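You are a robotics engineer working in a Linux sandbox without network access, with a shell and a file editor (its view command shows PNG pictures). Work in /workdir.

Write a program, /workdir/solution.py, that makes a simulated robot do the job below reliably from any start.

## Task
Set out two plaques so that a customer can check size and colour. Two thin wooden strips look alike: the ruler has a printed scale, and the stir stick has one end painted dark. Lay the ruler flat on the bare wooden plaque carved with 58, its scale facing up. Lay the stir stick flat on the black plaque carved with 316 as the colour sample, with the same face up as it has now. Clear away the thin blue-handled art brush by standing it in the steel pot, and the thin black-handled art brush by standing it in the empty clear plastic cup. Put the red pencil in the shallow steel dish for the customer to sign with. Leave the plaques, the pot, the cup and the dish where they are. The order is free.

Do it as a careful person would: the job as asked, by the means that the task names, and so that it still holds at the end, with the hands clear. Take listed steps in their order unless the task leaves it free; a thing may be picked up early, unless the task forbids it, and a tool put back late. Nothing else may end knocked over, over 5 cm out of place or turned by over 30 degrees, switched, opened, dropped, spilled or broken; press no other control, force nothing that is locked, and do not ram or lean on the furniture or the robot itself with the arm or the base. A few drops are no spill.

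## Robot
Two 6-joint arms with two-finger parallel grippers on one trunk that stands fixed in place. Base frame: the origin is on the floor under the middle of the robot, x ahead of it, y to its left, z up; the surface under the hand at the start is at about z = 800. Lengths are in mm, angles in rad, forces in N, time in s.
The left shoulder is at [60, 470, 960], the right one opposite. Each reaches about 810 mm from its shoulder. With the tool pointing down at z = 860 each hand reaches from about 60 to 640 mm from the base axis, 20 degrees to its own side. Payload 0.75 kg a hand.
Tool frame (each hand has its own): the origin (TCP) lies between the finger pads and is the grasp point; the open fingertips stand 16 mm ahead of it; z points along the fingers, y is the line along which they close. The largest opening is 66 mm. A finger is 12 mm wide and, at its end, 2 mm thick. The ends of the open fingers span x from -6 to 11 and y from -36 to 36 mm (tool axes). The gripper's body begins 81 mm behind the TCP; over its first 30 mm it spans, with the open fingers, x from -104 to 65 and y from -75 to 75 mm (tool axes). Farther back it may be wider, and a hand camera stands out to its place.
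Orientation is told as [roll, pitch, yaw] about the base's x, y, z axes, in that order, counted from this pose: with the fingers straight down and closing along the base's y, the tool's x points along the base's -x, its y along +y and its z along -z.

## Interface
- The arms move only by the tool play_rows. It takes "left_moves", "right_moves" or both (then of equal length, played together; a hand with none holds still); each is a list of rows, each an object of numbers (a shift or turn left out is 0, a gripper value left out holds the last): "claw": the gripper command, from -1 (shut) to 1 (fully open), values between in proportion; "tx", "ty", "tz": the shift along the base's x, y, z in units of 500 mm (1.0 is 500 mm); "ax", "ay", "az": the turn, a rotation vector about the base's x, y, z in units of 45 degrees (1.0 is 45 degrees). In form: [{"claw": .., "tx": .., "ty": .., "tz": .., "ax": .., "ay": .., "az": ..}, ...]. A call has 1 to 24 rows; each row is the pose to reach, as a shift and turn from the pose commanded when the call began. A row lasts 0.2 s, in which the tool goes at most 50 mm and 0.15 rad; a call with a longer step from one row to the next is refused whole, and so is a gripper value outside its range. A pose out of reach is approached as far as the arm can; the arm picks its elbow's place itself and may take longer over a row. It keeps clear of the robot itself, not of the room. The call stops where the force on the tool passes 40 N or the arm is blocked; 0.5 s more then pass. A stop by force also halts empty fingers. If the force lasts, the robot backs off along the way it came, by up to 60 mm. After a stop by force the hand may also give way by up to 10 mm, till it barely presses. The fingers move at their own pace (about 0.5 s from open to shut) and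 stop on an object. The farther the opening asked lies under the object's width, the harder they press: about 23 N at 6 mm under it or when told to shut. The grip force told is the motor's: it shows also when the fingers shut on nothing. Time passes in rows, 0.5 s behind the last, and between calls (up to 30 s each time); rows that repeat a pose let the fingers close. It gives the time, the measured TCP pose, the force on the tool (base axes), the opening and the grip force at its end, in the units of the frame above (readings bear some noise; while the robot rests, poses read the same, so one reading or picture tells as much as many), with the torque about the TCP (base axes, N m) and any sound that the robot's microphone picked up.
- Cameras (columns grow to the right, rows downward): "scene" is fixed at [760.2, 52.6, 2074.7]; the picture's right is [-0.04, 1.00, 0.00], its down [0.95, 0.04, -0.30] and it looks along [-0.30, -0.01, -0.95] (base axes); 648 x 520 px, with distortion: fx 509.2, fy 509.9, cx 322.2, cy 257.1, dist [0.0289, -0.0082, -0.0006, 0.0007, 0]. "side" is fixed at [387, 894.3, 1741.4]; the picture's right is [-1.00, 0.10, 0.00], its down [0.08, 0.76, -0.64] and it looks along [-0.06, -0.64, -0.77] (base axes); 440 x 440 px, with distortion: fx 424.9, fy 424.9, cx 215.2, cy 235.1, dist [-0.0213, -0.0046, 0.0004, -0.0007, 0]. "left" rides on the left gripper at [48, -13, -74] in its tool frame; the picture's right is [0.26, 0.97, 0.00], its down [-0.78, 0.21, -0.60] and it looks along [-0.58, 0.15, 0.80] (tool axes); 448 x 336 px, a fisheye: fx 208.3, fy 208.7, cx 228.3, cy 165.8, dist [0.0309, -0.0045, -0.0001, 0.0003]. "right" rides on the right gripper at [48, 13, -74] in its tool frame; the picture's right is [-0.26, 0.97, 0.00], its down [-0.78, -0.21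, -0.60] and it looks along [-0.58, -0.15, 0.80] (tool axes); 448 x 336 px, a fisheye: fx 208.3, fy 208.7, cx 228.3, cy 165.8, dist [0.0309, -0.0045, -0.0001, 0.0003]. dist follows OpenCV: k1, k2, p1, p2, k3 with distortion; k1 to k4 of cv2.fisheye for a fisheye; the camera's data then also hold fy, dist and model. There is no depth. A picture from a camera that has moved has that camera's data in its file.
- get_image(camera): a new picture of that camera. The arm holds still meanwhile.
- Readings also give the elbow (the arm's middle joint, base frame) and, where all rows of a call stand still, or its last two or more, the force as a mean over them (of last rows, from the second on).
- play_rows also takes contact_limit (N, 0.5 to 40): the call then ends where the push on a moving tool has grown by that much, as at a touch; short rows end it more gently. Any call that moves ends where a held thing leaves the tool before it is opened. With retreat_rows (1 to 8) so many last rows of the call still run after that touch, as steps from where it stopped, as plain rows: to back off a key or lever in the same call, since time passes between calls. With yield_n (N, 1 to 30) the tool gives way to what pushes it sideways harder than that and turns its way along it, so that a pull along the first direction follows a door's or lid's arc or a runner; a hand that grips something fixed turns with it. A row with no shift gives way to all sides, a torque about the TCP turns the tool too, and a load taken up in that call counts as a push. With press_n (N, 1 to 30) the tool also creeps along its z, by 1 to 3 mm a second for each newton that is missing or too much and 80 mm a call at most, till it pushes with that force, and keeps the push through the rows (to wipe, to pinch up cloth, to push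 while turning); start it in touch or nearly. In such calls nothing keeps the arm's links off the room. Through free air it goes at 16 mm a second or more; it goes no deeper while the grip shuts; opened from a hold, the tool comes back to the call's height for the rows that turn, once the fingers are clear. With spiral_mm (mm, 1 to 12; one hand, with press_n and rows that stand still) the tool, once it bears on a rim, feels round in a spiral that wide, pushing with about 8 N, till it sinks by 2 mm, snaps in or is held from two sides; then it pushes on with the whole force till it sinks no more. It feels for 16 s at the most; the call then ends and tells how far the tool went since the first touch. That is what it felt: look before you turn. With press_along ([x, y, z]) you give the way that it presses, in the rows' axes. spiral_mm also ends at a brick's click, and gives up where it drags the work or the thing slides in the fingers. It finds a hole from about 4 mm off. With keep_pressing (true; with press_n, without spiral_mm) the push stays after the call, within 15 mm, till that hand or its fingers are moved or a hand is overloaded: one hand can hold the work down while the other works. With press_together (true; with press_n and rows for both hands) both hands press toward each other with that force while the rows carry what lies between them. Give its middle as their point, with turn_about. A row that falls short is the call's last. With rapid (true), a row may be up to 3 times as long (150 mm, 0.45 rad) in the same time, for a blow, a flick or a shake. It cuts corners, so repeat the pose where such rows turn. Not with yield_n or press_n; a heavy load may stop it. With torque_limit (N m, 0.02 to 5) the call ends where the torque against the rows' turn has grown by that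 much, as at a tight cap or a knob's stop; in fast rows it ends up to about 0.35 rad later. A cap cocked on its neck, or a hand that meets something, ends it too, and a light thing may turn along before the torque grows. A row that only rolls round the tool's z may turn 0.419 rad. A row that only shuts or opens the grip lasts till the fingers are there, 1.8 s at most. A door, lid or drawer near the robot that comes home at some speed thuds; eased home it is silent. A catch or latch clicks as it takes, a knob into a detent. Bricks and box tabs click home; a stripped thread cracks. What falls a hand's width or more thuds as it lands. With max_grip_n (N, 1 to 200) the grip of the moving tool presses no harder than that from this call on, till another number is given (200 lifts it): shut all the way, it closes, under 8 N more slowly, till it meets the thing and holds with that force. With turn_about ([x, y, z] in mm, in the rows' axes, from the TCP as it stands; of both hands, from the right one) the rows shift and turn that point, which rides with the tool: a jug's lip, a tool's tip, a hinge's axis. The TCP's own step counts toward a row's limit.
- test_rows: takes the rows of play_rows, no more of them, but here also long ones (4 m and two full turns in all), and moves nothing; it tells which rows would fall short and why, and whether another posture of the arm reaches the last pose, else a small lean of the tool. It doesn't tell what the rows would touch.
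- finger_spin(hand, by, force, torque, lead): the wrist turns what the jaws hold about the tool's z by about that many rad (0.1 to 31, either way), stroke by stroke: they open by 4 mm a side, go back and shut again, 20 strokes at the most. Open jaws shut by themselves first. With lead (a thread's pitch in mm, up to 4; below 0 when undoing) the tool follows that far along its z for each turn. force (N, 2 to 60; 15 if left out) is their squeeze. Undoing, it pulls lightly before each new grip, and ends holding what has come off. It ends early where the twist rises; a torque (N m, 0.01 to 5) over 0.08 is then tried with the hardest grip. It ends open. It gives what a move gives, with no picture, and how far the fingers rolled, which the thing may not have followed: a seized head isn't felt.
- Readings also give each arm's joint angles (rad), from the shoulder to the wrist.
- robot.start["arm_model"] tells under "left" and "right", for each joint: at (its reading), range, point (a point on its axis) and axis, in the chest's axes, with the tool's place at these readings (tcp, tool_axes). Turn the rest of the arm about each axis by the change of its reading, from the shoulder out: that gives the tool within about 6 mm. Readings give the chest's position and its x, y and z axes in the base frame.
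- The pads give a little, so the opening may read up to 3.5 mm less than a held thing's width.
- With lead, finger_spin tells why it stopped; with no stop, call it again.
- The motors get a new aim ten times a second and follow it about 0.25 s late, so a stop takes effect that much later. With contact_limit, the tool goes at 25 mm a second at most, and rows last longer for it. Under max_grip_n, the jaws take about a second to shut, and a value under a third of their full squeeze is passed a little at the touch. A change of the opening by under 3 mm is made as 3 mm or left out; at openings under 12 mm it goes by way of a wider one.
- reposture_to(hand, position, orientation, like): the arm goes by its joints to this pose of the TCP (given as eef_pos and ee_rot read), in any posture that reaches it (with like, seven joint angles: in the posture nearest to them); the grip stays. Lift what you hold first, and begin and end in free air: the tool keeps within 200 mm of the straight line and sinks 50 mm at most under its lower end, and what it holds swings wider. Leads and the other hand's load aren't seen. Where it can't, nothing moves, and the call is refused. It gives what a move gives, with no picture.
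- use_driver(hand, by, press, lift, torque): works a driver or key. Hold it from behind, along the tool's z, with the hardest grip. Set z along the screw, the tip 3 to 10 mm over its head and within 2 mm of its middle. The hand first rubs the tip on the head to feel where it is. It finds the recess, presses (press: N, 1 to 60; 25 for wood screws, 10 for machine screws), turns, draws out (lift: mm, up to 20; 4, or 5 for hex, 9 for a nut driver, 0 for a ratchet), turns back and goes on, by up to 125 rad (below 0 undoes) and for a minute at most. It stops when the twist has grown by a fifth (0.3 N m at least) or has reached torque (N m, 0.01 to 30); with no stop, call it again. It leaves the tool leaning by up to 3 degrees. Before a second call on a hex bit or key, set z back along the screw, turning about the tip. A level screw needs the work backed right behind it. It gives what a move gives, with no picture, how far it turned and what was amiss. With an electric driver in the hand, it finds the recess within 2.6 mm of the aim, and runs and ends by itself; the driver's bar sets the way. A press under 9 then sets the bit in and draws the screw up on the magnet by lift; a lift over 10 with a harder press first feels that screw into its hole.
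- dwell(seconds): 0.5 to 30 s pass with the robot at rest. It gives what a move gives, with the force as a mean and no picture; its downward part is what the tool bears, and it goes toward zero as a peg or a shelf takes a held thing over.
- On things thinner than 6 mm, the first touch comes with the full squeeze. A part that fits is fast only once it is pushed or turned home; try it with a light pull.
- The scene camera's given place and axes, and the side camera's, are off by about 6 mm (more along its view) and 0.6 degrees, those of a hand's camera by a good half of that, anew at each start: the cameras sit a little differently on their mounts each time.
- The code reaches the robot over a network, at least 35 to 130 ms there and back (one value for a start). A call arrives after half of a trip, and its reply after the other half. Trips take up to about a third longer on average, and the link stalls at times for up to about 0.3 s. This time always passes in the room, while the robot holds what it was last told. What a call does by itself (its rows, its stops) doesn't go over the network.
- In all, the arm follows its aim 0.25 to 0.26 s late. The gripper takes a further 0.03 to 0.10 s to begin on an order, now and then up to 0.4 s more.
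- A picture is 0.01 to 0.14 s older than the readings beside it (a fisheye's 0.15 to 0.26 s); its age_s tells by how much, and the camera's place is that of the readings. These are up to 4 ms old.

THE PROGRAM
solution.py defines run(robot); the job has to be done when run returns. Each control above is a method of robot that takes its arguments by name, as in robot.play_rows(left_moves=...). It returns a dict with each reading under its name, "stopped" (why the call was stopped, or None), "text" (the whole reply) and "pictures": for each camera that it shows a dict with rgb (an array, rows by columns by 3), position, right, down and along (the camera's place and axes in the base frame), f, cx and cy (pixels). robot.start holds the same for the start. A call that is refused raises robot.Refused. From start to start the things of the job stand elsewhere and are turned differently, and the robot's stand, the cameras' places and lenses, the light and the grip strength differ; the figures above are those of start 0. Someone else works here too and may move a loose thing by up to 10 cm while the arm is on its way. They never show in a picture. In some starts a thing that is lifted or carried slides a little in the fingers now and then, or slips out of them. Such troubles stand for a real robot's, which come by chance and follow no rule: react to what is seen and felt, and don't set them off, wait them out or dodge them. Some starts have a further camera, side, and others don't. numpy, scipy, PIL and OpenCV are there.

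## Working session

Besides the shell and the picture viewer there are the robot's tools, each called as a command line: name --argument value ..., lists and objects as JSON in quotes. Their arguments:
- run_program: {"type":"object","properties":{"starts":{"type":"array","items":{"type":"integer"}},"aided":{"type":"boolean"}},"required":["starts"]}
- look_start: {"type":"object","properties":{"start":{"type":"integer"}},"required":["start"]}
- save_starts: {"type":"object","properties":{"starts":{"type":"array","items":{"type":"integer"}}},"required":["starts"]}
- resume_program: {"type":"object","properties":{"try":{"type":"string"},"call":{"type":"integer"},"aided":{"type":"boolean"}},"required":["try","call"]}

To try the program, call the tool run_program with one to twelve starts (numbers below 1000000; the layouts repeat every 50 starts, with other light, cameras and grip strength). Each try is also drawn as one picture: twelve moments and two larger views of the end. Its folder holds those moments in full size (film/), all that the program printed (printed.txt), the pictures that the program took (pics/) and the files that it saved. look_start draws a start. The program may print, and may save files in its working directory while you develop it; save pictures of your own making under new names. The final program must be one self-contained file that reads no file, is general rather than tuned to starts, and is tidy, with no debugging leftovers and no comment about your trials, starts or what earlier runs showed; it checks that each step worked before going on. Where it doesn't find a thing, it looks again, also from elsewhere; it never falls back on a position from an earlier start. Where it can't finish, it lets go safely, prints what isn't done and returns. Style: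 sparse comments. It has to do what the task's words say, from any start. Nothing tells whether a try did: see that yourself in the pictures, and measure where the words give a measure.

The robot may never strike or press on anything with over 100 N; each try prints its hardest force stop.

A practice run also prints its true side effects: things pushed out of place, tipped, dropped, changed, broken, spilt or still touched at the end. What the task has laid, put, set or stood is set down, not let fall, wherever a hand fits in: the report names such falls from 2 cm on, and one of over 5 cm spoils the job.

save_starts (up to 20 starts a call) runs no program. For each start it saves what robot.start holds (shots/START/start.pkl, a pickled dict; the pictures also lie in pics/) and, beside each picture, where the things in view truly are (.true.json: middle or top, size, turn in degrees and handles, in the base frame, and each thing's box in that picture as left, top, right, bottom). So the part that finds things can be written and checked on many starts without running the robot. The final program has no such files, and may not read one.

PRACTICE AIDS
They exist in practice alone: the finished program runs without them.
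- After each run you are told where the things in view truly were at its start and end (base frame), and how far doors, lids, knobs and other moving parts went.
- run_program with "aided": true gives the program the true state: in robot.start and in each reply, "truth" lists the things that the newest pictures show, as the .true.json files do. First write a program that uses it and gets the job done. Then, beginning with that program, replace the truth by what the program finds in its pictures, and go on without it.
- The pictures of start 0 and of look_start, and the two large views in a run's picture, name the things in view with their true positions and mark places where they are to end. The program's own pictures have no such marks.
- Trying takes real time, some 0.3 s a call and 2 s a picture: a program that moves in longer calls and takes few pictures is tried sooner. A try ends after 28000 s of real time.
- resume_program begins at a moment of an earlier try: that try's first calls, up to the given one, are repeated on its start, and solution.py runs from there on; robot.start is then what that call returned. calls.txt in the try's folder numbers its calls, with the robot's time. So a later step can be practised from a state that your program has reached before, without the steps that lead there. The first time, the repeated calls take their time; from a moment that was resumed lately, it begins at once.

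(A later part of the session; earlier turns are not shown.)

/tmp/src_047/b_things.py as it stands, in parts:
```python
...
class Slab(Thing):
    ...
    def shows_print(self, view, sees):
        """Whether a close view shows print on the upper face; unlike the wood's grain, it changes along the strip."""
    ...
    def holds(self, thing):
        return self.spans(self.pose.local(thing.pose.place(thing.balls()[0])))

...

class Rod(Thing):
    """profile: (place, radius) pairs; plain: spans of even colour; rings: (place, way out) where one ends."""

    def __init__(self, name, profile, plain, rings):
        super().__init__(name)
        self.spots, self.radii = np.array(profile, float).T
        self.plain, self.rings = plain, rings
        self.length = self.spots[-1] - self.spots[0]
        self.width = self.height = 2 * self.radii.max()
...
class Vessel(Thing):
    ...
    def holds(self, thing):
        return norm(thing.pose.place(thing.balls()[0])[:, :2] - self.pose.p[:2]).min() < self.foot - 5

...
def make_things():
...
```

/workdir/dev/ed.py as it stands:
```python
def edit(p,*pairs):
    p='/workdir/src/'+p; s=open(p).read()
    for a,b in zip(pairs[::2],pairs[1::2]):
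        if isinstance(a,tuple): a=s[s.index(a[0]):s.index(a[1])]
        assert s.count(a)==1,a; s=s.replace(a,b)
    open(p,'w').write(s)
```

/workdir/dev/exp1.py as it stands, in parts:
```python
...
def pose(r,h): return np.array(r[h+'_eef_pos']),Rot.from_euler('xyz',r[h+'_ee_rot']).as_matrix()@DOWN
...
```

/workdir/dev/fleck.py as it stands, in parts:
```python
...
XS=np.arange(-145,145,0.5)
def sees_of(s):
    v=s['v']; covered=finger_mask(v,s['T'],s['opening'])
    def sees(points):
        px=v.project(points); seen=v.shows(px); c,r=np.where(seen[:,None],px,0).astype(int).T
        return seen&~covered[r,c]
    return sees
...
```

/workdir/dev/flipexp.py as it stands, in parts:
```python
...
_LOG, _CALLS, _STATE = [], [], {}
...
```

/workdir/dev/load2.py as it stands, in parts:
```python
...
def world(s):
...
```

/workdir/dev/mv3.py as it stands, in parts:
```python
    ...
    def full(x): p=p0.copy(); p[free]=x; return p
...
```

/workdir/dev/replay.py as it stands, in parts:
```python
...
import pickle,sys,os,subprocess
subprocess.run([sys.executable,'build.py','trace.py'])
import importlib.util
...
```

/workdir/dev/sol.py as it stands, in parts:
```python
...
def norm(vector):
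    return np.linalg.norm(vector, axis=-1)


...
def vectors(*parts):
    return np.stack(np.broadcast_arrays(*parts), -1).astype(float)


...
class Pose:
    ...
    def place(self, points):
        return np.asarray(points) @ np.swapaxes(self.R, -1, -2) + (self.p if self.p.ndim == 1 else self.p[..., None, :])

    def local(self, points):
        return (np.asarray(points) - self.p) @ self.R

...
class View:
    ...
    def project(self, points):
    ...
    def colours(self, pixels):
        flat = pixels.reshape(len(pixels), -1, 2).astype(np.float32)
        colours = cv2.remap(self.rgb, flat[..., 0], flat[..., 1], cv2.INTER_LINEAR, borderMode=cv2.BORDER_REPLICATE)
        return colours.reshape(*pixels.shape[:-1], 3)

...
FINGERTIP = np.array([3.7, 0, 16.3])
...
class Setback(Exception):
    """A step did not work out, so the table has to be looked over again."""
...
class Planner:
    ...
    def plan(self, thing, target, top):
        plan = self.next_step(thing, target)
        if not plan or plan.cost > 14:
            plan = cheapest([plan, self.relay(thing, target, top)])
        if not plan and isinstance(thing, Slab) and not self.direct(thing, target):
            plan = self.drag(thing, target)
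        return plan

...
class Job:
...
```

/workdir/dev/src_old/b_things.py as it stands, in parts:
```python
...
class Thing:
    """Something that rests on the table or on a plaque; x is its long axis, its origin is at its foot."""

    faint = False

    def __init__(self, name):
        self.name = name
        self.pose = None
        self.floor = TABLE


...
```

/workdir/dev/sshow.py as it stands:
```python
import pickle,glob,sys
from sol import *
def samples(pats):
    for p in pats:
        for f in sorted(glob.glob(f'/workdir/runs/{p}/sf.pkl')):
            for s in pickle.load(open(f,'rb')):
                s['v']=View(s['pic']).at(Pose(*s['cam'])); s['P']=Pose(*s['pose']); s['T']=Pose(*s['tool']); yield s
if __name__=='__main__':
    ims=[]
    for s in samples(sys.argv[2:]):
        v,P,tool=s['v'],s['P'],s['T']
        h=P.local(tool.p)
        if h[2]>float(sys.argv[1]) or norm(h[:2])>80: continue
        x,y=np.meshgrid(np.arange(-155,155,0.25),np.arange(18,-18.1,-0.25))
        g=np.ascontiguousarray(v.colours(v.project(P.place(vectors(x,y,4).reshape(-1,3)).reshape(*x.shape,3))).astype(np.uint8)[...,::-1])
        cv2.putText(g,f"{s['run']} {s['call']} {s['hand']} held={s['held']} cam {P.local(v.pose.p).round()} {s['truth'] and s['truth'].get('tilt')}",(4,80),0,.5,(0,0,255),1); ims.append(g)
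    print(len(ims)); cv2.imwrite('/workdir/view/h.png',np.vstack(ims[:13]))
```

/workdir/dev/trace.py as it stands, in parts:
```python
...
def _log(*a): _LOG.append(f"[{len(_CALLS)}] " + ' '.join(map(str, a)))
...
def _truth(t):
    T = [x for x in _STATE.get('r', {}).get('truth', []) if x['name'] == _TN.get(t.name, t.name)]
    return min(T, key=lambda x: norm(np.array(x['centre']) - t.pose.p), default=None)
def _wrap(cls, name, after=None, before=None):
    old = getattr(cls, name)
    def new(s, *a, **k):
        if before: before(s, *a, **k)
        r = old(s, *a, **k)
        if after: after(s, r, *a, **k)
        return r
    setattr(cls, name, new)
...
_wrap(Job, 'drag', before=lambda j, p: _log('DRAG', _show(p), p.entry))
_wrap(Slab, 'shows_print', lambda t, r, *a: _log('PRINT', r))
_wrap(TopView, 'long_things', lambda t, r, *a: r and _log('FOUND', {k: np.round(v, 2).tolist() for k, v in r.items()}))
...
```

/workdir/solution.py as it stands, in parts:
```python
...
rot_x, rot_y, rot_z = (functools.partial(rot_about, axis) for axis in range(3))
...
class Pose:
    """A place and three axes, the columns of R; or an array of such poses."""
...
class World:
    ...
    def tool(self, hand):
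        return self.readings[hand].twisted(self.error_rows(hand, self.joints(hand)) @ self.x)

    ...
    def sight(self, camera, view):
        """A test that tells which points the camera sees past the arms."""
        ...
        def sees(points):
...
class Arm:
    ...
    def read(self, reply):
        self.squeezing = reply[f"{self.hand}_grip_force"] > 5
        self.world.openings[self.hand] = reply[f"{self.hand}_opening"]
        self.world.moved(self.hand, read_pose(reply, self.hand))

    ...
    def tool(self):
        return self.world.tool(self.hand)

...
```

View /workdir/view/h.png

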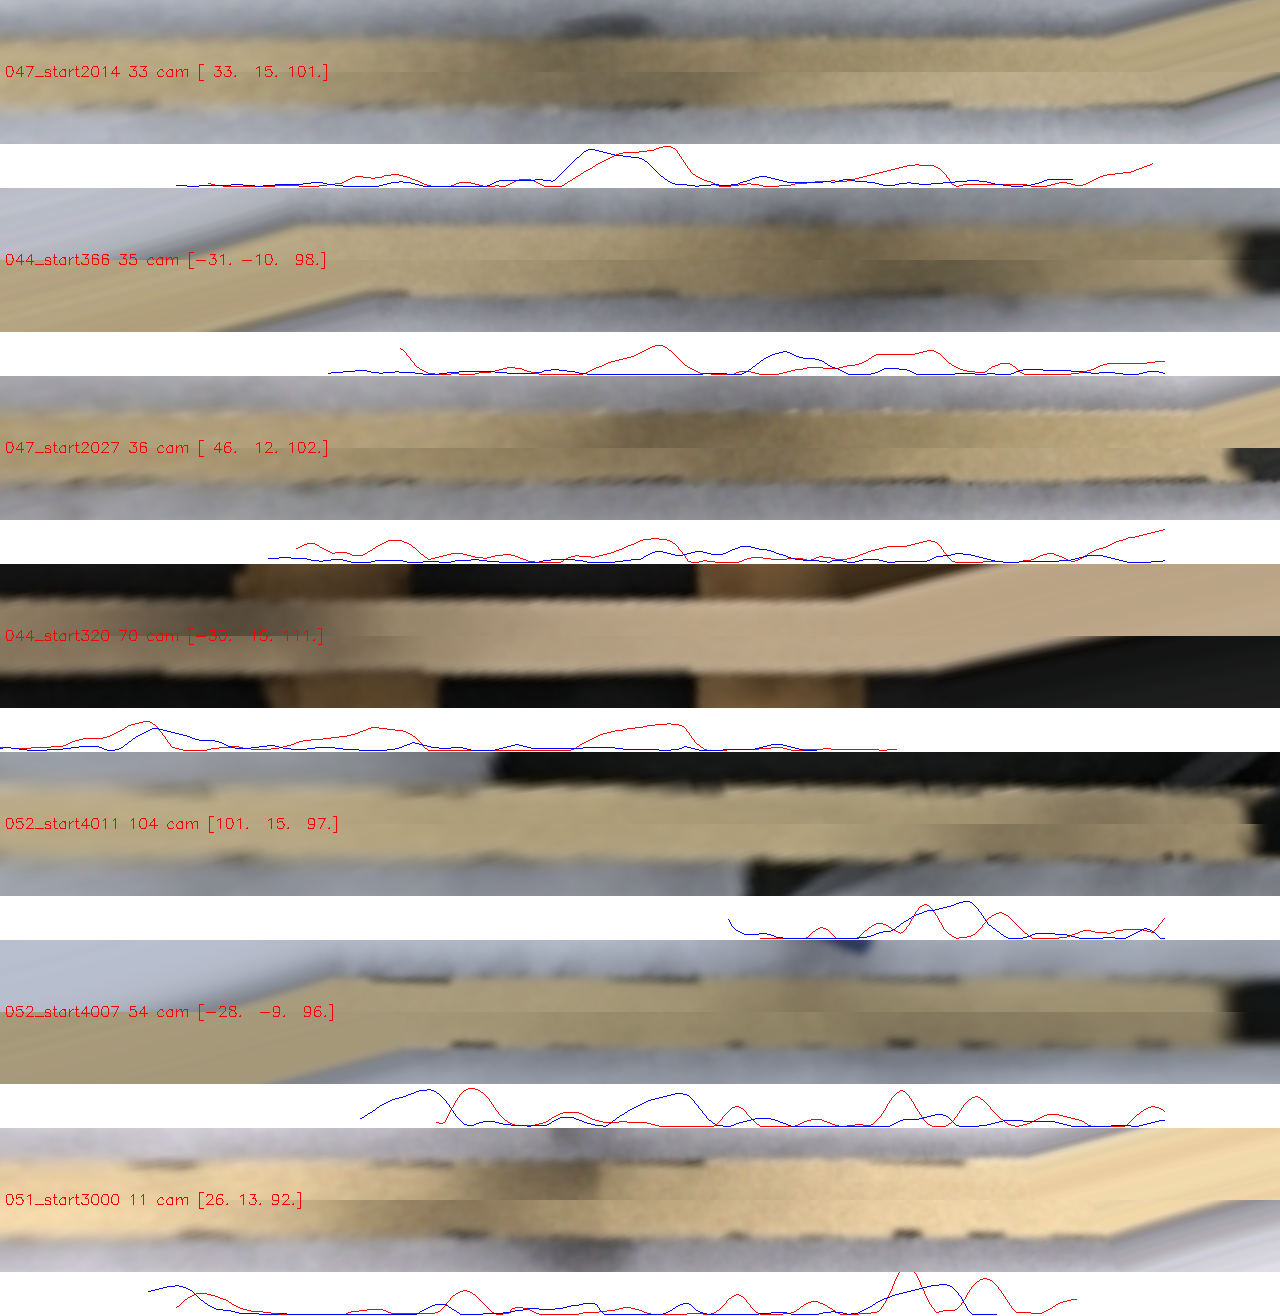

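```bash
cd /workdir/dev; export OMP_NUM_THREADS=1; cat > fleck5.py <<'E'
from fleck import *
import warnings; warnings.simplefilter('ignore')
S=[]
for s in samples(['0*']):
    h=s['P'].local(s['T'].p)
    if h[2]>50 or s['held']: continue
    s['flip']=(s['truth']['tilt'] if s['truth'] else 0)>90; s['sees']=sees_of(s); s['tip']=s['P'].local(s['T'].place(FINGERTIP)); S.append(s)
def spreads(s,skip=14,reach=55,win=41,sig=2.5,lo=8,hi=19,q=None,xmax=58):
    v,P=s['v'],s['P']
    side,inset,x=np.meshgrid((-1,1),np.arange(-3,3.1,0.25),XS,indexing='ij')
    pts=P.place(vectors(x,side*(13.5-inset),4).reshape(-1,3)).reshape(*x.shape,3)
    shade=ndimage.gaussian_filter1d(v.colours(v.project(pts.reshape(-1,len(XS),3))).mean(-1).reshape(x.shape),sig)
    dips=(ndimage.grey_closing(shade,(1,1,win))-shade)/shade[:,-1:]
    f=np.maximum(dips[:,lo:hi].max(1)-np.maximum(dips[:,:3].mean(1),dips[:,-3:].mean(1)),0)
    edge=pts[:,12]; away=norm(edge-v.pose.p)
    ok=(s['sees'](edge.reshape(-1,3)).reshape(2,-1)&(away<away.min()+reach)).all(0)&(XS<xmax)
    ok=ndimage.binary_erosion(ok,np.ones(9))&(np.abs(XS-s['tip'][0])>skip)
    if ok.sum()<90: return np.full(2,np.nan)
    f=f[:,ok]
    return f.std(1) if q is None else np.percentile(f,q,axis=1)-np.percentile(f,30,axis=1)
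def ev(**k):
    F=np.array([spreads(s,**k) for s in S]); fl=np.array([s['flip'] for s in S]); r=F[:,1]/F[:,0]; good=np.isfinite(r)
    w=np.argsort(-np.where(good&~fl,r,0))[:3]; b=np.argsort(np.where(good&fl,r,9))[:2]
    print(k,'n',(good&~fl).sum(),(good&fl).sum(),'nan',(~good).sum(),'ratio',np.percentile(r[good&~fl],[50,95,100]).round(2),np.percentile(r[good&fl],[0,10,50,100]).round(2),
      'lvl',np.percentile(F[good&~fl,1],[50,95,100]).round(3),np.percentile(F[good&fl,1],[0,50]).round(3),'other',np.percentile(F[good,0],[0,5,50]).round(3),[S[i]['run'][4:]+':'+str(S[i]['call']) for i in [*w,*b]])
if __name__=='__main__':
    for k in (dict(skip=0),{},dict(skip=18),dict(reach=45),dict(reach=70),dict(win=31),dict(sig=4),dict(sig=1.5),dict(lo=10,hi=17),dict(q=85),dict(q=90),dict(skip=0,q=80)): ev(**k)
E
python fleck5.py
```

```text
{'skip': 0} n 83 18 nan 7 ratio [0.25 0.45 0.83] [0.85 0.89 1.1  1.88] lvl [0.017 0.03  0.063] [0.06  0.076] other [0.008 0.042 0.067] ['start2014:33', 'start366:35', 'start4010:34', 'start3000:11', 'start4007:54']
{} n 80 17 nan 11 ratio [0.21 0.39 0.51] [0.86 1.01 1.1  1.71] lvl [0.014 0.021 0.032] [0.066 0.078] other [0.008 0.041 0.066] ['start320:70', 'start4003:37', 'start320:52', 'start3000:11', 'start4007:54']
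{'skip': 18} n 80 17 nan 11 ratio [0.21 0.39 0.51] [0.88 1.04 1.12 1.71] lvl [0.014 0.02  0.033] [0.067 0.08 ] other [0.008 0.041 0.066] ['start320:70', 'start4003:37', 'start4010:34', 'start3000:11', 'start3000:8']
{'reach': 45} n 72 17 nan 19 ratio [0.21 0.36 0.51] [0.79 0.96 1.08 1.71] lvl [0.014 0.021 0.033] [0.067 0.078] other [0.041 0.045 0.068] ['start320:70', 'start320:52', 'start2014:33', 'start3000:11', 'start3000:8']
{'reach': 70} n 80 18 nan 10 ratio [0.22 0.39 0.51] [0.87 1.02 1.12 2.06] lvl [0.014 0.021 0.032] [0.064 0.079] other [0.007 0.04  0.063] ['start320:70', 'start4003:37', 'start320:52', 'start3000:11', 'start4007:54']
{'win': 31} n 80 17 nan 11 ratio [0.24 0.42 0.51] [0.84 0.95 1.11 1.52] lvl [0.013 0.021 0.03 ] [0.066 0.075] other [0.007 0.033 0.055] ['start320:52', 'start320:70', 'start4003:56', 'start3000:11', 'start3000:8']
{'sig': 4} n 80 17 nan 11 ratio [0.17 0.38 0.45] [1.07 1.19 1.34 2.76] lvl [0.01  0.016 0.027] [0.057 0.074] other [0.007 0.031 0.057] ['start320:70', 'start320:52', 'start4010:34', 'start3000:11', 'start4007:54']
{'sig': 1.5} n 80 17 nan 11 ratio [0.26 0.42 0.5 ] [0.78 0.94 1.05 1.46] lvl [0.018 0.028 0.033] [0.072 0.081] other [0.008 0.044 0.069] ['start320:70', 'start4003:37', 'start4010:34', 'start3000:11', 'start4007:54']
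{'lo': 10, 'hi': 17} n 80 17 nan 11 ratio [0.19 0.36 0.51] [0.85 1.   1.1  1.66] lvl [0.013 0.021 0.033] [0.067 0.078] other [0.008 0.041 0.066] ['start320:70', 'start320:52', 'start4010:34', 'start3000:11', 'start4007:54']
{'q': 85} n 80 17 nan 11 ratio [0.21 0.31 0.62] [1.1  1.13 1.4  2.07] lvl [0.024 0.037 0.041] [0.13  0.165] other [0.01  0.073 0.118] ['start4004:10', 'start4003:37', 'start2014:33', 'start4007:70', 'start3000:11']
{'q': 90} n 80 17 nan 11 ratio [0.21 0.35 0.5 ] [1.   1.11 1.31 2.13] lvl [0.031 0.047 0.05 ] [0.155 0.203] other [0.014 0.093 0.146] ['start4004:10', 'start4003:37', 'start4010:34', 'start4005:50', 'start4007:70']
{'skip': 0, 'q': 80} n 83 18 nan 7 ratio [0.21 0.38 0.56] [0.55 0.82 1.46 2.82] lvl [0.025 0.036 0.041] [0.061 0.129] other [0.006 0.061 0.104] ['start4004:10', 'start4006:11', 'start4003:37', 'start4007:54', 'start4007:70']
```

```bash
cd /workdir/dev; export OMP_NUM_THREADS=1; cat > fleck6.py <<'E'
from fleck5 import *
for k in (dict(sig=5),dict(sig=6),dict(sig=8),dict(sig=6,win=51),dict(sig=8,win=51),dict(sig=6,win=61),dict(sig=6,q=90),dict(sig=6,reach=70),dict(sig=6,reach=90),dict(sig=6,reach=70,lo=9,hi=18)): ev(**k)
E
python fleck6.py; cat ../src/b_things.py | sed -n 25,95p; grep -n "printed\|overturned\|shows_print" ../src/*.py
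```

```text
{'sig': 5} n 80 17 nan 11 ratio [0.15 0.38 0.43] [1.27 1.37 1.6  3.82] lvl [0.008 0.015 0.026] [0.051 0.065] other [0.006 0.025 0.051] ['start320:52', 'start320:70', 'start4010:34', 'start3000:11', 'start4010:71']
{'sig': 6} n 80 17 nan 11 ratio [0.12 0.37 0.43] [1.49 1.57 1.83 4.72] lvl [0.006 0.012 0.024] [0.045 0.058] other [0.005 0.022 0.046] ['start320:52', 'start320:70', 'start4010:34', 'start3000:11', 'start4010:71']
{'sig': 8} n 80 17 nan 11 ratio [0.09 0.29 0.45] [1.75 1.8  2.3  3.93] lvl [0.004 0.008 0.02 ] [0.034 0.047] other [0.004 0.014 0.037] ['start320:52', 'start320:70', 'start4011:31', 'start4010:71', 'start4010:56']
{'sig': 6, 'win': 51} n 80 17 nan 11 ratio [0.13 0.31 0.41] [1.47 1.49 1.81 3.55] lvl [0.007 0.013 0.023] [0.045 0.058] other [0.005 0.023 0.047] ['start320:52', 'start4004:10', 'start4010:34', 'start3000:11', 'start4010:56']
{'sig': 8, 'win': 51} n 80 17 nan 11 ratio [0.11 0.28 0.45] [1.61 1.69 2.1  3.33] lvl [0.004 0.01  0.021] [0.034 0.049] other [0.003 0.015 0.038] ['start320:52', 'start2014:33', 'start320:70', 'start4010:56', 'start4010:71']
{'sig': 6, 'win': 61} n 80 17 nan 11 ratio [0.14 0.32 0.45] [1.41 1.44 1.7  3.19] lvl [0.007 0.013 0.025] [0.045 0.058] other [0.005 0.024 0.047] ['start320:52', 'start4004:10', 'start2014:33', 'start4010:56', 'start3000:11']
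{'sig': 6, 'q': 90} n 80 17 nan 11 ratio [0.12 0.3  0.39] [1.49 1.73 1.89 8.36] lvl [0.012 0.026 0.039] [0.098 0.149] other [0.01  0.046 0.104] ['start4011:31', 'start4004:10', 'start4003:37', 'start4010:56', 'start3000:11']
{'sig': 6, 'reach': 70} n 80 18 nan 10 ratio [0.12 0.3  0.42] [1.45 1.55 1.87 4.72] lvl [0.006 0.012 0.023] [0.043 0.061] other [0.005 0.023 0.044] ['start320:52', 'start320:70', 'start4004:10', 'start3000:11', 'start3000:8']
{'sig': 6, 'reach': 90} n 80 18 nan 10 ratio [0.14 0.36 0.44] [1.45 1.56 1.84 4.72] lvl [0.006 0.012 0.021] [0.041 0.058] other [0.008 0.026 0.043] ['start4010:34', 'start320:52', 'start320:70', 'start3000:11', 'start3000:8']
{'sig': 6, 'reach': 70, 'lo': 9, 'hi': 18} n 80 18 nan 10 ratio [0.12 0.29 0.41] [1.45 1.53 1.87 4.71] lvl [0.006 0.012 0.022] [0.043 0.061] other [0.005 0.023 0.045] ['start320:52', 'start320:70', 'start4004:10', 'start3000:11', 'start3000:8']
    @staticmethod
    def join(parts):
        return Edges(*(np.concatenate([getattr(part, field) for part in parts]) for field in Edges.FIELDS))


class Thing:
    """Its x is its long axis and its origin is at its foot; seat is its height and tilt where it lies."""

    height = 0
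    faint = printed = False

    def __init__(self, name):
        self.name = name
        self.pose = None
        self.seat = FLAT
        self.settled = False
        self.overturned = False


class Slab(Thing):
    def __init__(self, name, length, width, height, jagged=0, printed=False):
        super().__init__(name)
        self.length, self.width, self.height, self.jagged, self.printed = length, width, height, jagged, printed

    def edges(self, view):
        eye, x, y = view.pose.p, self.pose.R[:, 0], self.pose.R[:, 1]
        sides = [(x, y, self.length - 2 * self.jagged, self.width, Edges.SIDE)]
        if not self.jagged:
            sides.append((y, x, self.width, self.length, Edges.END))
        parts = []
        for (along, across, length, width, kind), sign in itertools.product(sides, (-1, 1)):
            middle = self.pose.p + sign * across * width / 2
            if (eye - middle) @ across * sign < 0:
                middle = middle + self.height * self.pose.R[:, 2]
            spots = np.linspace(5 - length / 2, length / 2 - 5, int(length / 6))
            parts.append(Edges(middle + np.outer(spots, along), along, sign * across, WARM, kind))
        return Edges.join(parts)

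    def distance(self, points):
        half = np.array([self.length, self.width, self.height]) / 2
        beyond = np.abs(self.pose.local(points) - half * UP) - half
        return norm(np.maximum(beyond, 0)) + np.minimum(beyond.max(-1), 0)

    def crossing(self, eye, rays):
        eye, rays = self.pose.local(eye), rays @ self.pose.R
        reach = (np.linspace(0, self.height, 3) - eye[2]) / np.minimum(rays[:, 2:], -0.01)
        spots = np.abs(eye[:2] + reach[..., None] * rays[:, None, :2])
        return np.where((spots < np.array([self.length, self.width]) / 2 + 1.5).all(-1), reach, np.inf).min(1)

    def balls(self):
        x, y = combinations(np.linspace(-0.5, 0.5, 21) * (self.length - 4), np.array([-0.5, 0.5]) * (self.width - 4))
        return vectors(x, y, self.height / 2), np.full(len(x), self.height / 2)

    def shows_print(self, view, sees):
        """Whether a close view shows print on the upper face; unlike the wood's grain, it changes along the strip."""
        end, side = self.length / 2 - 6, self.width / 2 - 4
        x, y = np.meshgrid(np.arange(-end, end, 0.5), np.arange(-side, side, 0.5))
        points = self.pose.place(vectors(x, y, self.height))
        away = norm(points - view.pose.p)
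        visible = sees(points.reshape(-1, 3)).reshape(x.shape)
        near = ndimage.binary_erosion(visible & (away < away.min() + 25), np.ones((1, 21)))
        shade = np.log(view.colours(view.project(points))[..., 0] + 10)
        detail = ndimage.gaussian_filter(shade, (2, 1.5)) - ndimage.gaussian_filter(shade, (2, 6))
        return detail[near].std() > 0.013 if near.sum() > 1000 else not self.overturned

    def holds(self, thing):
        return self.spans(self.pose.local(thing.pose.place(thing.balls()[0])))

    def spans(self, points):
        return (np.abs(points[..., :2]) < [self.length / 2 - 8, self.width / 2 - 2]).all((-1, -2))

../src/b_things.py:34:    faint = printed = False
../src/b_things.py:41:        self.overturned = False
../src/b_things.py:45:    def __init__(self, name, length, width, height, jagged=0, printed=False):
../src/b_things.py:47:        self.length, self.width, self.height, self.jagged, self.printed = length, width, height, jagged, printed
../src/b_things.py:78:    def shows_print(self, view, sees):
../src/b_things.py:88:        return detail[near].std() > 0.013 if near.sum() > 1000 else not self.overturned
../src/b_things.py:215:        Slab("ruler", 312, 34, 3, printed=True), Slab("stir stick", 300, 27, 4),
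../src/e_plan.py:264:        return self.turn_over(thing, target) if thing.overturned else self.direct(thing, target)
../src/e_plan.py:275:        rough += thing.overturned * (np.maximum(norm(poses.p - shoulder(nearest)) - 420, 0) / 20) ** 2
../src/g_job.py:144:        if thing.printed and thing.shows_print(view, self.world.sight(hand, view)) == thing.overturned:
../src/g_job.py:145:            thing.overturned = not thing.overturned
../src/g_job.py:146:            raise Setback(f"the {thing.name} lies with its scale {'down' if thing.overturned else 'up'}")
../src/g_job.py:228:        thing.overturned = False
../src/g_job.py:340:        if thing not in job.in_place or thing.overturned:
```

```bash
cd /workdir/dev; export OMP_NUM_THREADS=1; python - <<'E'
from ed import edit
edit('b_things.py',
'    faint = printed = False\n','    faint = False\n',
'''        self.overturned = False


class Slab(Thing):
    def __init__(self, name, length, width, height, jagged=0, printed=False):
        super().__init__(name)
        self.length, self.width, self.height, self.jagged, self.printed = length, width, height, jagged, printed
''','''        self.overturned = False

    def seems_overturned(self, view, sees, tool):
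        return False


class Slab(Thing):
    def __init__(self, name, length, width, height, jagged=0):
        super().__init__(name)
        self.length, self.width, self.height, self.jagged = length, width, height, jagged
''',
('    def shows_print(self, view, sees):','    def holds(self, thing):\n        return self.spans'),'',
'class Rod(Thing):','''class Ruler(Slab):
    def seems_overturned(self, view, sees, tool):
        """Whether a close view shows no print, which unlike the wood's grain changes along the strip."""
        end, side = self.length / 2 - 6, self.width / 2 - 4
        x, y = np.meshgrid(np.arange(-end, end, 0.5), np.arange(-side, side, 0.5))
        points = self.pose.place(vectors(x, y, self.height))
        away = norm(points - view.pose.p)
        visible = sees(points.reshape(-1, 3)).reshape(x.shape)
        near = ndimage.binary_erosion(visible & (away < away.min() + 25), np.ones((1, 21)))
        shade = np.log(view.colours(view.project(points))[..., 0] + 10)
        detail = ndimage.gaussian_filter(shade, (2, 1.5)) - ndimage.gaussian_filter(shade, (2, 6))
        return detail[near].std() < 0.013 if near.sum() > 1000 else self.overturned


class Stick(Slab):
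    """Its painted end lies toward +x. The faces differ only in the dark flecks along their edges."""

    PAINT_BEGINS = 65
    first_side = 0

    def flecked_side(self, view, sees, tool):
        """The long edge, -1 or 1, that is more flecked; 0 if the close view doesn't tell."""
        spots = np.arange(5 - self.length / 2, self.length / 2 - 5, 0.5)
        side, inset, x = np.meshgrid((-1, 1), np.linspace(-3, 3, 25), spots, indexing="ij")
        points = self.pose.place(vectors(x, side * (self.width / 2 - inset), self.height))
        shade = ndimage.gaussian_filter1d(view.colours(view.project(points)).mean(-1), 6) + 1
        dips = (ndimage.grey_closing(shade, (1, 1, 41)) - shade) / shade[:, -1:]
        flecks = np.maximum(dips[:, 9:18].max(1) - dips[:, [1, -2]].max(1), 0)
        edges, inside = points[:, 12], shade[:, -1].mean(0)
        visible, away = sees(edges[0]) & sees(edges[1]), norm(edges.mean(0) - view.pose.p)
        usable = ndimage.binary_erosion(visible & (away < away.min() + 70) & (spots < self.PAINT_BEGINS - 7), np.ones(9))
        in_shadow = np.abs(spots - self.pose.local(tool.place(FINGERTIP))[0]) < 14
        usable &= ~in_shadow
        if usable.sum() < 90:
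            return 0
        as_painted = (inside < 0.45 * np.median(inside[usable])) == (spots > 0)
        ends = visible & (np.abs(spots) > self.PAINT_BEGINS + 12)
        amounts = flecks[:, usable].std(1)
        clear = amounts.max() > max(1.25 * amounts.min(), 0.02) and 2 * as_painted[ends].sum() > ends.sum()
        return int(np.sign(amounts[1] - amounts[0])) if clear else 0

    def seems_overturned(self, view, sees, tool):
        side = self.flecked_side(view, sees, tool)
        self.first_side = self.first_side or side
        return side != self.first_side if side else self.overturned


class Rod(Thing):''',
'Slab("ruler", 312, 34, 3, printed=True), Slab("stir stick", 300, 27, 4),','Ruler("ruler", 312, 34, 3), Stick("stir stick", 300, 27, 4),')
edit('g_job.py',
'''        if thing.printed and thing.shows_print(view, self.world.sight(hand, view)) == thing.overturned:
''','''        if thing.seems_overturned(view, self.world.sight(hand, view), self.world.tool(hand)) != thing.overturned:
''',
'''lies with its scale {'down' if thing.overturned else 'up'}")''','''lies {'upside down' if thing.overturned else 'the right way up'}")''')
s=open('trace.py').read().replace("_wrap(Slab, 'shows_print', lambda t, r, *a: _log('PRINT', r))","_wrap(Ruler, 'seems_overturned', lambda t, r, *a: _log('RULER OVERTURNED', r))\n_wrap(Stick, 'flecked_side', lambda t, r, *a: _log('FLECKED', r, 'true tilt', (_truth(t) or {}).get('tilt')))")
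open('trace.py','w').write(s)
E
python build.py; awk 'length>120' ../solution.py; cat > fleck7.py <<'E'
from fleck5 import *
t=make_things()['stir stick']; C=collections.Counter(); import time; t0=time.time()
for s in S:
    t.pose=s['P']; r=t.flecked_side(s['v'],s['sees'],s['T']); mid=abs(s['tip'][0])<70
    C[s['flip'],'mid' if mid else 'end',r]+=1
    if r!=(1 if s['flip'] else -1) and mid: print(s['run'],s['call'],s['flip'],r,s['tip'].round(),spreads(s,sig=6,reach=70))
    t.pose=s['P']@Pose([0,0,0],rot_z(np.pi)); C['reversed',t.flecked_side(s['v'],s['sees'],s['T'])]+=1
    for dy in (-.6,.6):
        t.pose=s['P']@Pose([8*dy,dy,0],np.eye(3)); C['off',s['flip'],t.flecked_side(s['v'],s['sees'],s['T'])]+=mid
for k in sorted(C,key=str): print(k,C[k])
print((time.time()-t0)/len(S)/4)
E
python fleck7.py
```

```text
        usable = ndimage.binary_erosion(visible & (away < away.min() + 70) & (spots < self.PAINT_BEGINS - 7), np.ones(9))
046_start2018 49 False 0 [46.  1. 13.] [nan nan]
('off', False, -1) 141
('off', False, 0) 3
('off', True, 1) 36
('reversed', -1) 5
('reversed', 0) 102
('reversed', 1) 1
(False, 'end', -1) 7
(False, 'end', 0) 11
(False, 'mid', -1) 71
(False, 'mid', 0) 1
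(True, 'mid', 1) 18
0.003676050239139133
```

```bash
cd /workdir/dev; export OMP_NUM_THREADS=1; python - <<'E'
from ed import edit
edit('b_things.py',
'''        usable = ndimage.binary_erosion(visible & (away < away.min() + 70) & (spots < self.PAINT_BEGINS - 7), np.ones(9))
        in_shadow = np.abs(spots - self.pose.local(tool.place(FINGERTIP))[0]) < 14
        usable &= ~in_shadow
''','''        in_shadow = np.abs(spots - self.pose.local(tool.place(FINGERTIP))[0]) < 14
        usable = ndimage.binary_erosion(visible & (away < away.min() + 70), np.ones(9))
        usable &= (spots < self.PAINT_BEGINS - 9) & ~in_shadow
''')
E
python build.py; cat > fleck8.py <<'E'
import sol,inspect,textwrap
from fleck5 import *
src=textwrap.dedent(inspect.getsource(Stick.flecked_side)).replace('if usable.sum() < 90','usable &= (spots>W[0])&(spots<W[1]); N[0]=usable.sum()\n    if usable.sum() < 20')
W=[0,0]; N=[0]; g=dict(vars(sol),W=W,N=N); exec(src,g); fs=g['flecked_side']
t=make_things()['stir stick']; C=collections.defaultdict(collections.Counter)
for s in S:
    t.pose=s['P']
    for L in (25,35,45,60):
        for a in range(-100,60,7):
            W[:]=a,a+L; r=fs(t,s['v'],s['sees'],s['T']); C[s['flip'],N[0]//15*15][r]+=1
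for k in sorted(C): print(k,dict(C[k]))
W[:]=-999,999; H=collections.Counter()
for s in samples(['0*']):
    h=s['P'].local(s['T'].p)
    if h[2]<=50 or s['held'] or h[2]>150: continue
    t.pose=s['P']; H[(s['truth']['tilt'] if s['truth'] else 0)>90,abs(h[0])<70,t.flecked_side(s['v'],sees_of(s),s['T'])]+=1
print('hover',sorted(H.items()))
E
python fleck8.py
```

```text
(False, np.int64(0)) {0: 2843}
(False, np.int64(15)) {-1: 264, 0: 520}
(False, np.int64(30)) {-1: 743, 0: 326}
(False, np.int64(45)) {-1: 1172, 0: 258}
(False, np.int64(60)) {-1: 1130, 0: 156}
(False, np.int64(75)) {-1: 624, 0: 63}
(False, np.int64(90)) {-1: 65, 0: 3}
(False, np.int64(105)) {-1: 103, 0: 10}
(True, np.int64(0)) {0: 389}
(True, np.int64(15)) {-1: 16, 0: 111, 1: 60}
(True, np.int64(30)) {-1: 36, 0: 59, 1: 146}
(True, np.int64(45)) {0: 62, 1: 232, -1: 45}
(True, np.int64(60)) {1: 252, -1: 17, 0: 21}
(True, np.int64(75)) {1: 152, 0: 1}
(True, np.int64(90)) {1: 24}
(True, np.int64(105)) {1: 33}
hover [((False, np.False_, -1), 5), ((False, np.False_, 0), 11), ((False, np.True_, -1), 61), ((False, np.True_, 0), 3), ((True, np.True_, 0), 1), ((True, np.True_, 1), 16)]
```

```bash
cd /workdir/dev; export OMP_NUM_THREADS=1; python - <<'E'
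from ed import edit
edit('b_things.py','if usable.sum() < 90:','if usable.sum() < 75:')
E
cat trace.py > flipexp.py; cat >> flipexp.py <<'E'

# experiment: the whole job, but after the stick's first close view it is turned over once, unknown to the job
_cf, _turn = Job.check_face, Job.turn_over
def _check(j, hand, t, view):
    if t.name == 'stir stick' and _STATE.get('phase') == 'turning':
        return
    _cf(j, hand, t, view)
    if t.name == 'stir stick' and 'phase' not in _STATE:
        _STATE['phase'] = 'turning'; t.overturned = True
        raise Setback('EXPERIMENT turn it')
def _turned(j, plan):
    try:
        _turn(j, plan)
    finally:
        if plan.thing.name == 'stir stick' and _STATE.get('phase') == 'turning':
            _STATE['phase'] = 'done'; plan.thing.overturned = False; _log('EXPERIMENT over')
Job.check_face, Job.turn_over = _check, _turned
E
python build.py flipexp.py; python fleck7.py
```

```text
('off', False, -1) 143
('off', False, 0) 1
('off', True, 1) 36
('reversed', -1) 7
('reversed', 0) 100
('reversed', 1) 1
(False, 'end', -1) 9
(False, 'end', 0) 9
(False, 'mid', -1) 72
(True, 'mid', 1) 18
0.003844368788931105
```

run_program --starts '[4000,4012,4013,4016,4018,4020,4025,4043]' --aided true

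```text
start 4000: the program ran to its end; ended at 410 s after 243 calls; force stops 0; side effects: none; picture: runs/053_start4000/film.png
truly, at the start (base frame, mm): ruler middle [437.0, -365.0, 801.0], turned -98.0 degrees; bare plaque middle [672.0, -346.0, 809.0], turned -94.0 degrees; stir stick middle [470.0, 190.0, 802.0], turned -90.0 degrees; black plaque middle [610.0, 160.0, 809.0], turned -90.0 degrees; art brush middle [410.0, 179.0, 805.0], turned 110.0 degrees; brush pot middle [466.0, -4.0, 852.0], turned 87.0 degrees; art brush middle [333.0, -352.0, 805.0], turned -101.0 degrees; mixing cup middle [348.0, -134.0, 843.0], turned -67.0 degrees; pencil middle [320.0, 133.0, 804.0], turned 72.0 degrees; steel parts dish middle [372.0, 522.0, 820.0], turned 50.0 degrees
truly, at the end (base frame, mm): ruler middle [661.0, -340.0, 821.0], turned -93.0 degrees; bare plaque middle [672.0, -346.0, 809.0], turned -94.0 degrees; stir stick middle [600.0, 155.0, 821.0], turned 90.0 degrees; black plaque middle [610.0, 160.0, 809.0], turned -90.0 degrees; art brush middle [491.0, -11.0, 899.0], turned -16.0 degrees; brush pot middle [466.0, -4.0, 852.0], turned 87.0 degrees; art brush middle [365.0, -171.0, 890.0], turned -65.0 degrees; mixing cup middle [347.0, -133.0, 843.0], turned -67.0 degrees; pencil middle [352.0, 555.0, 834.0], turned 120.0 degrees; steel parts dish middle [372.0, 522.0, 820.0], turned 50.0 degrees
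truly, parts that move: right table drawer slides from 0 (shut) to 320 (open) mm: 0 at the start, 0 to 0 on the way, 0 at the end; middle table drawer slides from 0 (shut) to 320 (open) mm: 0 at the start, 0 to 0 on the way, 0 at the end
Trying again: EXPERIMENT turn it.
Trying again: the stir stick lies upside down.

start 4012: the program ran to its end; ended at 391 s after 230 calls; force stops 0; side effects: none; picture: runs/053_start4012/film.png
truly, at the start (base frame, mm): ruler middle [449.0, -343.0, 801.0], turned 87.0 degrees; bare plaque middle [574.0, -330.0, 809.0], turned 93.0 degrees; stir stick middle [420.0, 140.0, 802.0], turned -90.0 degrees; black plaque middle [560.0, 111.0, 809.0], turned -90.0 degrees; art brush middle [335.0, 320.0, 805.0], turned 95.0 degrees; brush pot middle [429.0, -99.0, 852.0], turned -1.0 degrees; art brush middle [319.0, -436.0, 805.0], turned -63.0 degrees; mixing cup middle [308.0, -167.0, 843.0], turned 161.0 degrees; pencil middle [283.0, 84.0, 804.0], turned -52.0 degrees; steel parts dish middle [476.0, 474.0, 820.0], turned -111.0 degrees
truly, at the end (base frame, mm): ruler middle [573.0, -333.0, 821.0], turned 92.0 degrees; bare plaque middle [574.0, -330.0, 809.0], turned 93.0 degrees; stir stick middle [552.0, 133.0, 821.0], turned 90.0 degrees; black plaque middle [560.0, 111.0, 809.0], turned -90.0 degrees; art brush middle [453.0, -111.0, 899.0], turned -27.0 degrees; brush pot middle [429.0, -99.0, 852.0], turned -1.0 degrees; art brush middle [308.0, -207.0, 890.0], turned -91.0 degrees; mixing cup middle [308.0, -166.0, 843.0], turned 161.0 degrees; pencil middle [433.0, 475.0, 834.0], turned -1.0 degrees; steel parts dish middle [476.0, 474.0, 820.0], turned -111.0 degrees
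Trying again: EXPERIMENT turn it.
Trying again: the stir stick lies upside down.

start 4013: the program ran to its end; ended at 341 s after 205 calls; force stops 0; side effects: stir stick tipped; picture: runs/053_start4013/film.png
truly, at the start (base frame, mm): ruler middle [420.0, -420.0, 801.0], turned -90.0 degrees; bare plaque middle [624.0, -457.0, 809.0], turned -96.0 degrees; stir stick middle [420.0, 90.0, 802.0], turned -90.0 degrees; black plaque middle [560.0, 60.0, 809.0], turned -90.0 degrees; art brush middle [356.0, 114.0, 805.0], turned 100.0 degrees; brush pot middle [471.0, -209.0, 852.0], turned -117.0 degrees; art brush middle [304.0, -413.0, 805.0], turned -67.0 degrees; mixing cup middle [315.0, -234.0, 843.0], turned 99.0 degrees; pencil middle [273.0, -71.0, 804.0], turned 83.0 degrees; steel parts dish middle [480.0, 412.0, 820.0], turned 175.0 degrees
truly, at the end (base frame, mm): ruler middle [624.0, -454.0, 821.0], turned -96.0 degrees; bare plaque middle [624.0, -457.0, 809.0], turned -96.0 degrees; stir stick middle [550.0, 71.0, 821.0], turned -90.0 degrees; black plaque middle [560.0, 61.0, 809.0], turned -90.0 degrees; art brush middle [482.0, -233.0, 899.0], turned -63.0 degrees; brush pot middle [471.0, -209.0, 852.0], turned -117.0 degrees; art brush middle [314.0, -273.0, 891.0], turned -90.0 degrees; mixing cup middle [315.0, -231.0, 843.0], turned 99.0 degrees; pencil middle [453.0, 439.0, 834.0], turned 135.0 degrees; steel parts dish middle [480.0, 412.0, 820.0], turned 175.0 degrees
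Trying again: EXPERIMENT turn it.

start 4016: the program ran to its end; ended at 380 s after 214 calls; force stops 1, the hardest at 40 N; side effects: none; picture: runs/053_start4016/film.png
truly, at the start (base frame, mm): ruler middle [377.0, -378.0, 801.0], turned -89.0 degrees; bare plaque middle [514.0, -384.0, 809.0], turned 94.0 degrees; stir stick middle [392.0, 126.0, 802.0], turned 95.0 degrees; black plaque middle [510.0, 111.0, 809.0], turned -90.0 degrees; art brush middle [222.0, 259.0, 805.0], turned 89.0 degrees; brush pot middle [400.0, -110.0, 852.0], turned -90.0 degrees; art brush middle [302.0, -449.0, 805.0], turned 106.0 degrees; mixing cup middle [264.0, -130.0, 843.0], turned 129.0 degrees; pencil middle [265.0, 38.0, 804.0], turned -139.0 degrees; steel parts dish middle [310.0, 477.0, 820.0], turned -83.0 degrees
truly, at the end (base frame, mm): ruler middle [512.0, -383.0, 821.0], turned -86.0 degrees; bare plaque middle [514.0, -384.0, 809.0], turned 94.0 degrees; stir stick middle [509.0, 115.0, 821.0], turned -90.0 degrees; black plaque middle [510.0, 111.0, 809.0], turned -90.0 degrees; art brush middle [400.0, -136.0, 899.0], turned -91.0 degrees; brush pot middle [400.0, -110.0, 852.0], turned -90.0 degrees; art brush middle [286.0, -164.0, 891.0], turned -59.0 degrees; mixing cup middle [264.0, -130.0, 843.0], turned 129.0 degrees; pencil middle [389.0, 535.0, 833.0], turned -61.0 degrees; steel parts dish middle [406.0, 503.0, 820.0], turned -86.0 degrees
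Trying again: EXPERIMENT turn it.
Trying again: the stir stick lies upside down.
Trying again: the stir stick slipped out of the fingers.
Trying again: the stir stick lies the right way up.

start 4018: the program ran to its end; ended at 413 s after 237 calls; force stops 0; side effects: none; picture: runs/053_start4018/film.png
truly, at the start (base frame, mm): ruler middle [424.0, -439.0, 801.0], turned -90.0 degrees; bare plaque middle [624.0, -440.0, 809.0], turned -91.0 degrees; stir stick middle [446.0, 54.0, 802.0], turned 84.0 degrees; black plaque middle [560.0, 111.0, 809.0], turned -90.0 degrees; art brush middle [305.0, 203.0, 805.0], turned 51.0 degrees; brush pot middle [446.0, -183.0, 852.0], turned -15.0 degrees; art brush middle [400.0, -477.0, 805.0], turned -90.0 degrees; mixing cup middle [326.0, -225.0, 843.0], turned 13.0 degrees; pencil middle [284.0, -16.0, 804.0], turned 81.0 degrees; steel parts dish middle [408.0, 485.0, 820.0], turned 29.0 degrees
truly, at the end (base frame, mm): ruler middle [615.0, -434.0, 821.0], turned -92.0 degrees; bare plaque middle [624.0, -440.0, 809.0], turned -91.0 degrees; stir stick middle [561.0, 110.0, 821.0], turned 90.0 degrees; black plaque middle [560.0, 111.0, 809.0], turned -90.0 degrees; art brush middle [533.0, -133.0, 899.0], turned -13.0 degrees; brush pot middle [507.0, -127.0, 852.0], turned -14.0 degrees; art brush middle [327.0, -263.0, 890.0], turned -89.0 degrees; mixing cup middle [326.0, -222.0, 843.0], turned 13.0 degrees; pencil middle [371.0, 504.0, 835.0], turned 150.0 degrees; steel parts dish middle [408.0, 485.0, 820.0], turned 29.0 degrees
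Trying again: EXPERIMENT turn it.
Trying again: the stir stick lies upside down.

start 4020: the program ran to its end; ended at 437 s after 268 calls; force stops 0; side effects: none; picture: runs/053_start4020/film.png
truly, at the start (base frame, mm): ruler middle [420.0, -370.0, 801.0], turned -90.0 degrees; bare plaque middle [562.0, -450.0, 809.0], turned -89.0 degrees; stir stick middle [452.0, 141.0, 802.0], turned -91.0 degrees; black plaque middle [560.0, 110.0, 809.0], turned -90.0 degrees; art brush middle [314.0, 241.0, 805.0], turned 94.0 degrees; brush pot middle [473.0, -166.0, 852.0], turned 83.0 degrees; art brush middle [300.0, -395.0, 805.0], turned 86.0 degrees; mixing cup middle [296.0, -185.0, 843.0], turned -108.0 degrees; pencil middle [386.0, -68.0, 804.0], turned -180.0 degrees; steel parts dish middle [482.0, 460.0, 820.0], turned -175.0 degrees
truly, at the end (base frame, mm): ruler middle [561.0, -422.0, 821.0], turned -88.0 degrees; bare plaque middle [562.0, -450.0, 809.0], turned -89.0 degrees; stir stick middle [549.0, 137.0, 821.0], turned 90.0 degrees; black plaque middle [560.0, 111.0, 809.0], turned -90.0 degrees; art brush middle [496.0, -178.0, 899.0], turned -35.0 degrees; brush pot middle [473.0, -166.0, 852.0], turned 83.0 degrees; art brush middle [257.0, -193.0, 890.0], turned -166.0 degrees; mixing cup middle [297.0, -185.0, 843.0], turned -108.0 degrees; pencil middle [460.0, 427.0, 834.0], turned -120.0 degrees; steel parts dish middle [482.0, 460.0, 820.0], turned -175.0 degrees
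Trying again: EXPERIMENT turn it.
Trying again: the stir stick lies upside down.

start 4025: the program ran to its end; ended at 350 s after 210 calls; force stops 0; side effects: stir stick tipped; stir stick on the floor; stir stick was dropped, not set down; picture: runs/053_start4025/film.png
truly, at the start (base frame, mm): ruler middle [493.0, -442.0, 801.0], turned 84.0 degrees; bare plaque middle [610.0, -350.0, 809.0], turned -90.0 degrees; stir stick middle [470.0, 140.0, 802.0], turned -90.0 degrees; black plaque middle [610.0, 111.0, 809.0], turned -90.0 degrees; art brush middle [392.0, 130.0, 805.0], turned -71.0 degrees; brush pot middle [500.0, -110.0, 852.0], turned -90.0 degrees; art brush middle [316.0, -421.0, 805.0], turned 87.0 degrees; mixing cup middle [363.0, -206.0, 843.0], turned 144.0 degrees; pencil middle [351.0, -104.0, 804.0], turned 177.0 degrees; steel parts dish middle [535.0, 416.0, 820.0], turned -73.0 degrees; right table drawer middle [511.0, -255.0, 701.0], slid to 0.0 (shut 0.0, open 320.0)
truly, at the end (base frame, mm): ruler middle [610.0, -352.0, 821.0], turned 90.0 degrees; bare plaque middle [610.0, -350.0, 809.0], turned -90.0 degrees; stir stick middle [210.0, 527.0, 2.0], turned -68.0 degrees; black plaque middle [610.0, 111.0, 809.0], turned -90.0 degrees; art brush middle [526.0, -116.0, 899.0], turned -15.0 degrees; brush pot middle [500.0, -110.0, 852.0], turned -90.0 degrees; art brush middle [323.0, -204.0, 890.0], turned 176.0 degrees; mixing cup middle [364.0, -206.0, 843.0], turned 144.0 degrees; pencil middle [512.0, 384.0, 834.0], turned -121.0 degrees; steel parts dish middle [535.0, 416.0, 820.0], turned -73.0 degrees
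truly, parts that move: right table drawer slides from 0 (shut) to 320 (open) mm: 0 at the start, 0 to 0 on the way, 0 at the end; middle table drawer slides from 0 (shut) to 320 (open) mm: 0 at the start, 0 to 0 on the way, 0 at the end
Trying again: EXPERIMENT turn it.
Not done: the stir stick is not in its place at the black plaque.

start 4043: the program ran to its end; ended at 322 s after 188 calls; force stops 0; side effects: none; picture: runs/053_start4043/film.png
truly, at the start (base frame, mm): ruler middle [370.0, -320.0, 801.0], turned -90.0 degrees; bare plaque middle [505.0, -349.0, 809.0], turned -78.0 degrees; stir stick middle [341.0, 244.0, 802.0], turned 68.0 degrees; black plaque middle [510.0, 161.0, 809.0], turned -90.0 degrees; art brush middle [215.0, 324.0, 805.0], turned -87.0 degrees; brush pot middle [374.0, -31.0, 852.0], turned 55.0 degrees; art brush middle [229.0, -444.0, 805.0], turned 85.0 degrees; mixing cup middle [264.0, -170.0, 843.0], turned 42.0 degrees; pencil middle [230.0, 109.0, 804.0], turned -88.0 degrees; steel parts dish middle [363.0, 520.0, 820.0], turned 33.0 degrees
truly, at the end (base frame, mm): ruler middle [506.0, -348.0, 821.0], turned -78.0 degrees; bare plaque middle [505.0, -349.0, 809.0], turned -78.0 degrees; stir stick middle [511.0, 155.0, 821.0], turned 90.0 degrees; black plaque middle [510.0, 161.0, 809.0], turned -90.0 degrees; art brush middle [373.0, -57.0, 899.0], turned -91.0 degrees; brush pot middle [374.0, -31.0, 852.0], turned 55.0 degrees; art brush middle [246.0, -207.0, 890.0], turned -119.0 degrees; mixing cup middle [264.0, -170.0, 843.0], turned 42.0 degrees; pencil middle [324.0, 532.0, 834.0], turned -16.0 degrees; steel parts dish middle [363.0, 520.0, 820.0], turned 33.0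 degrees
Trying again: EXPERIMENT turn it.
Trying again: the stir stick lies upside down.
```

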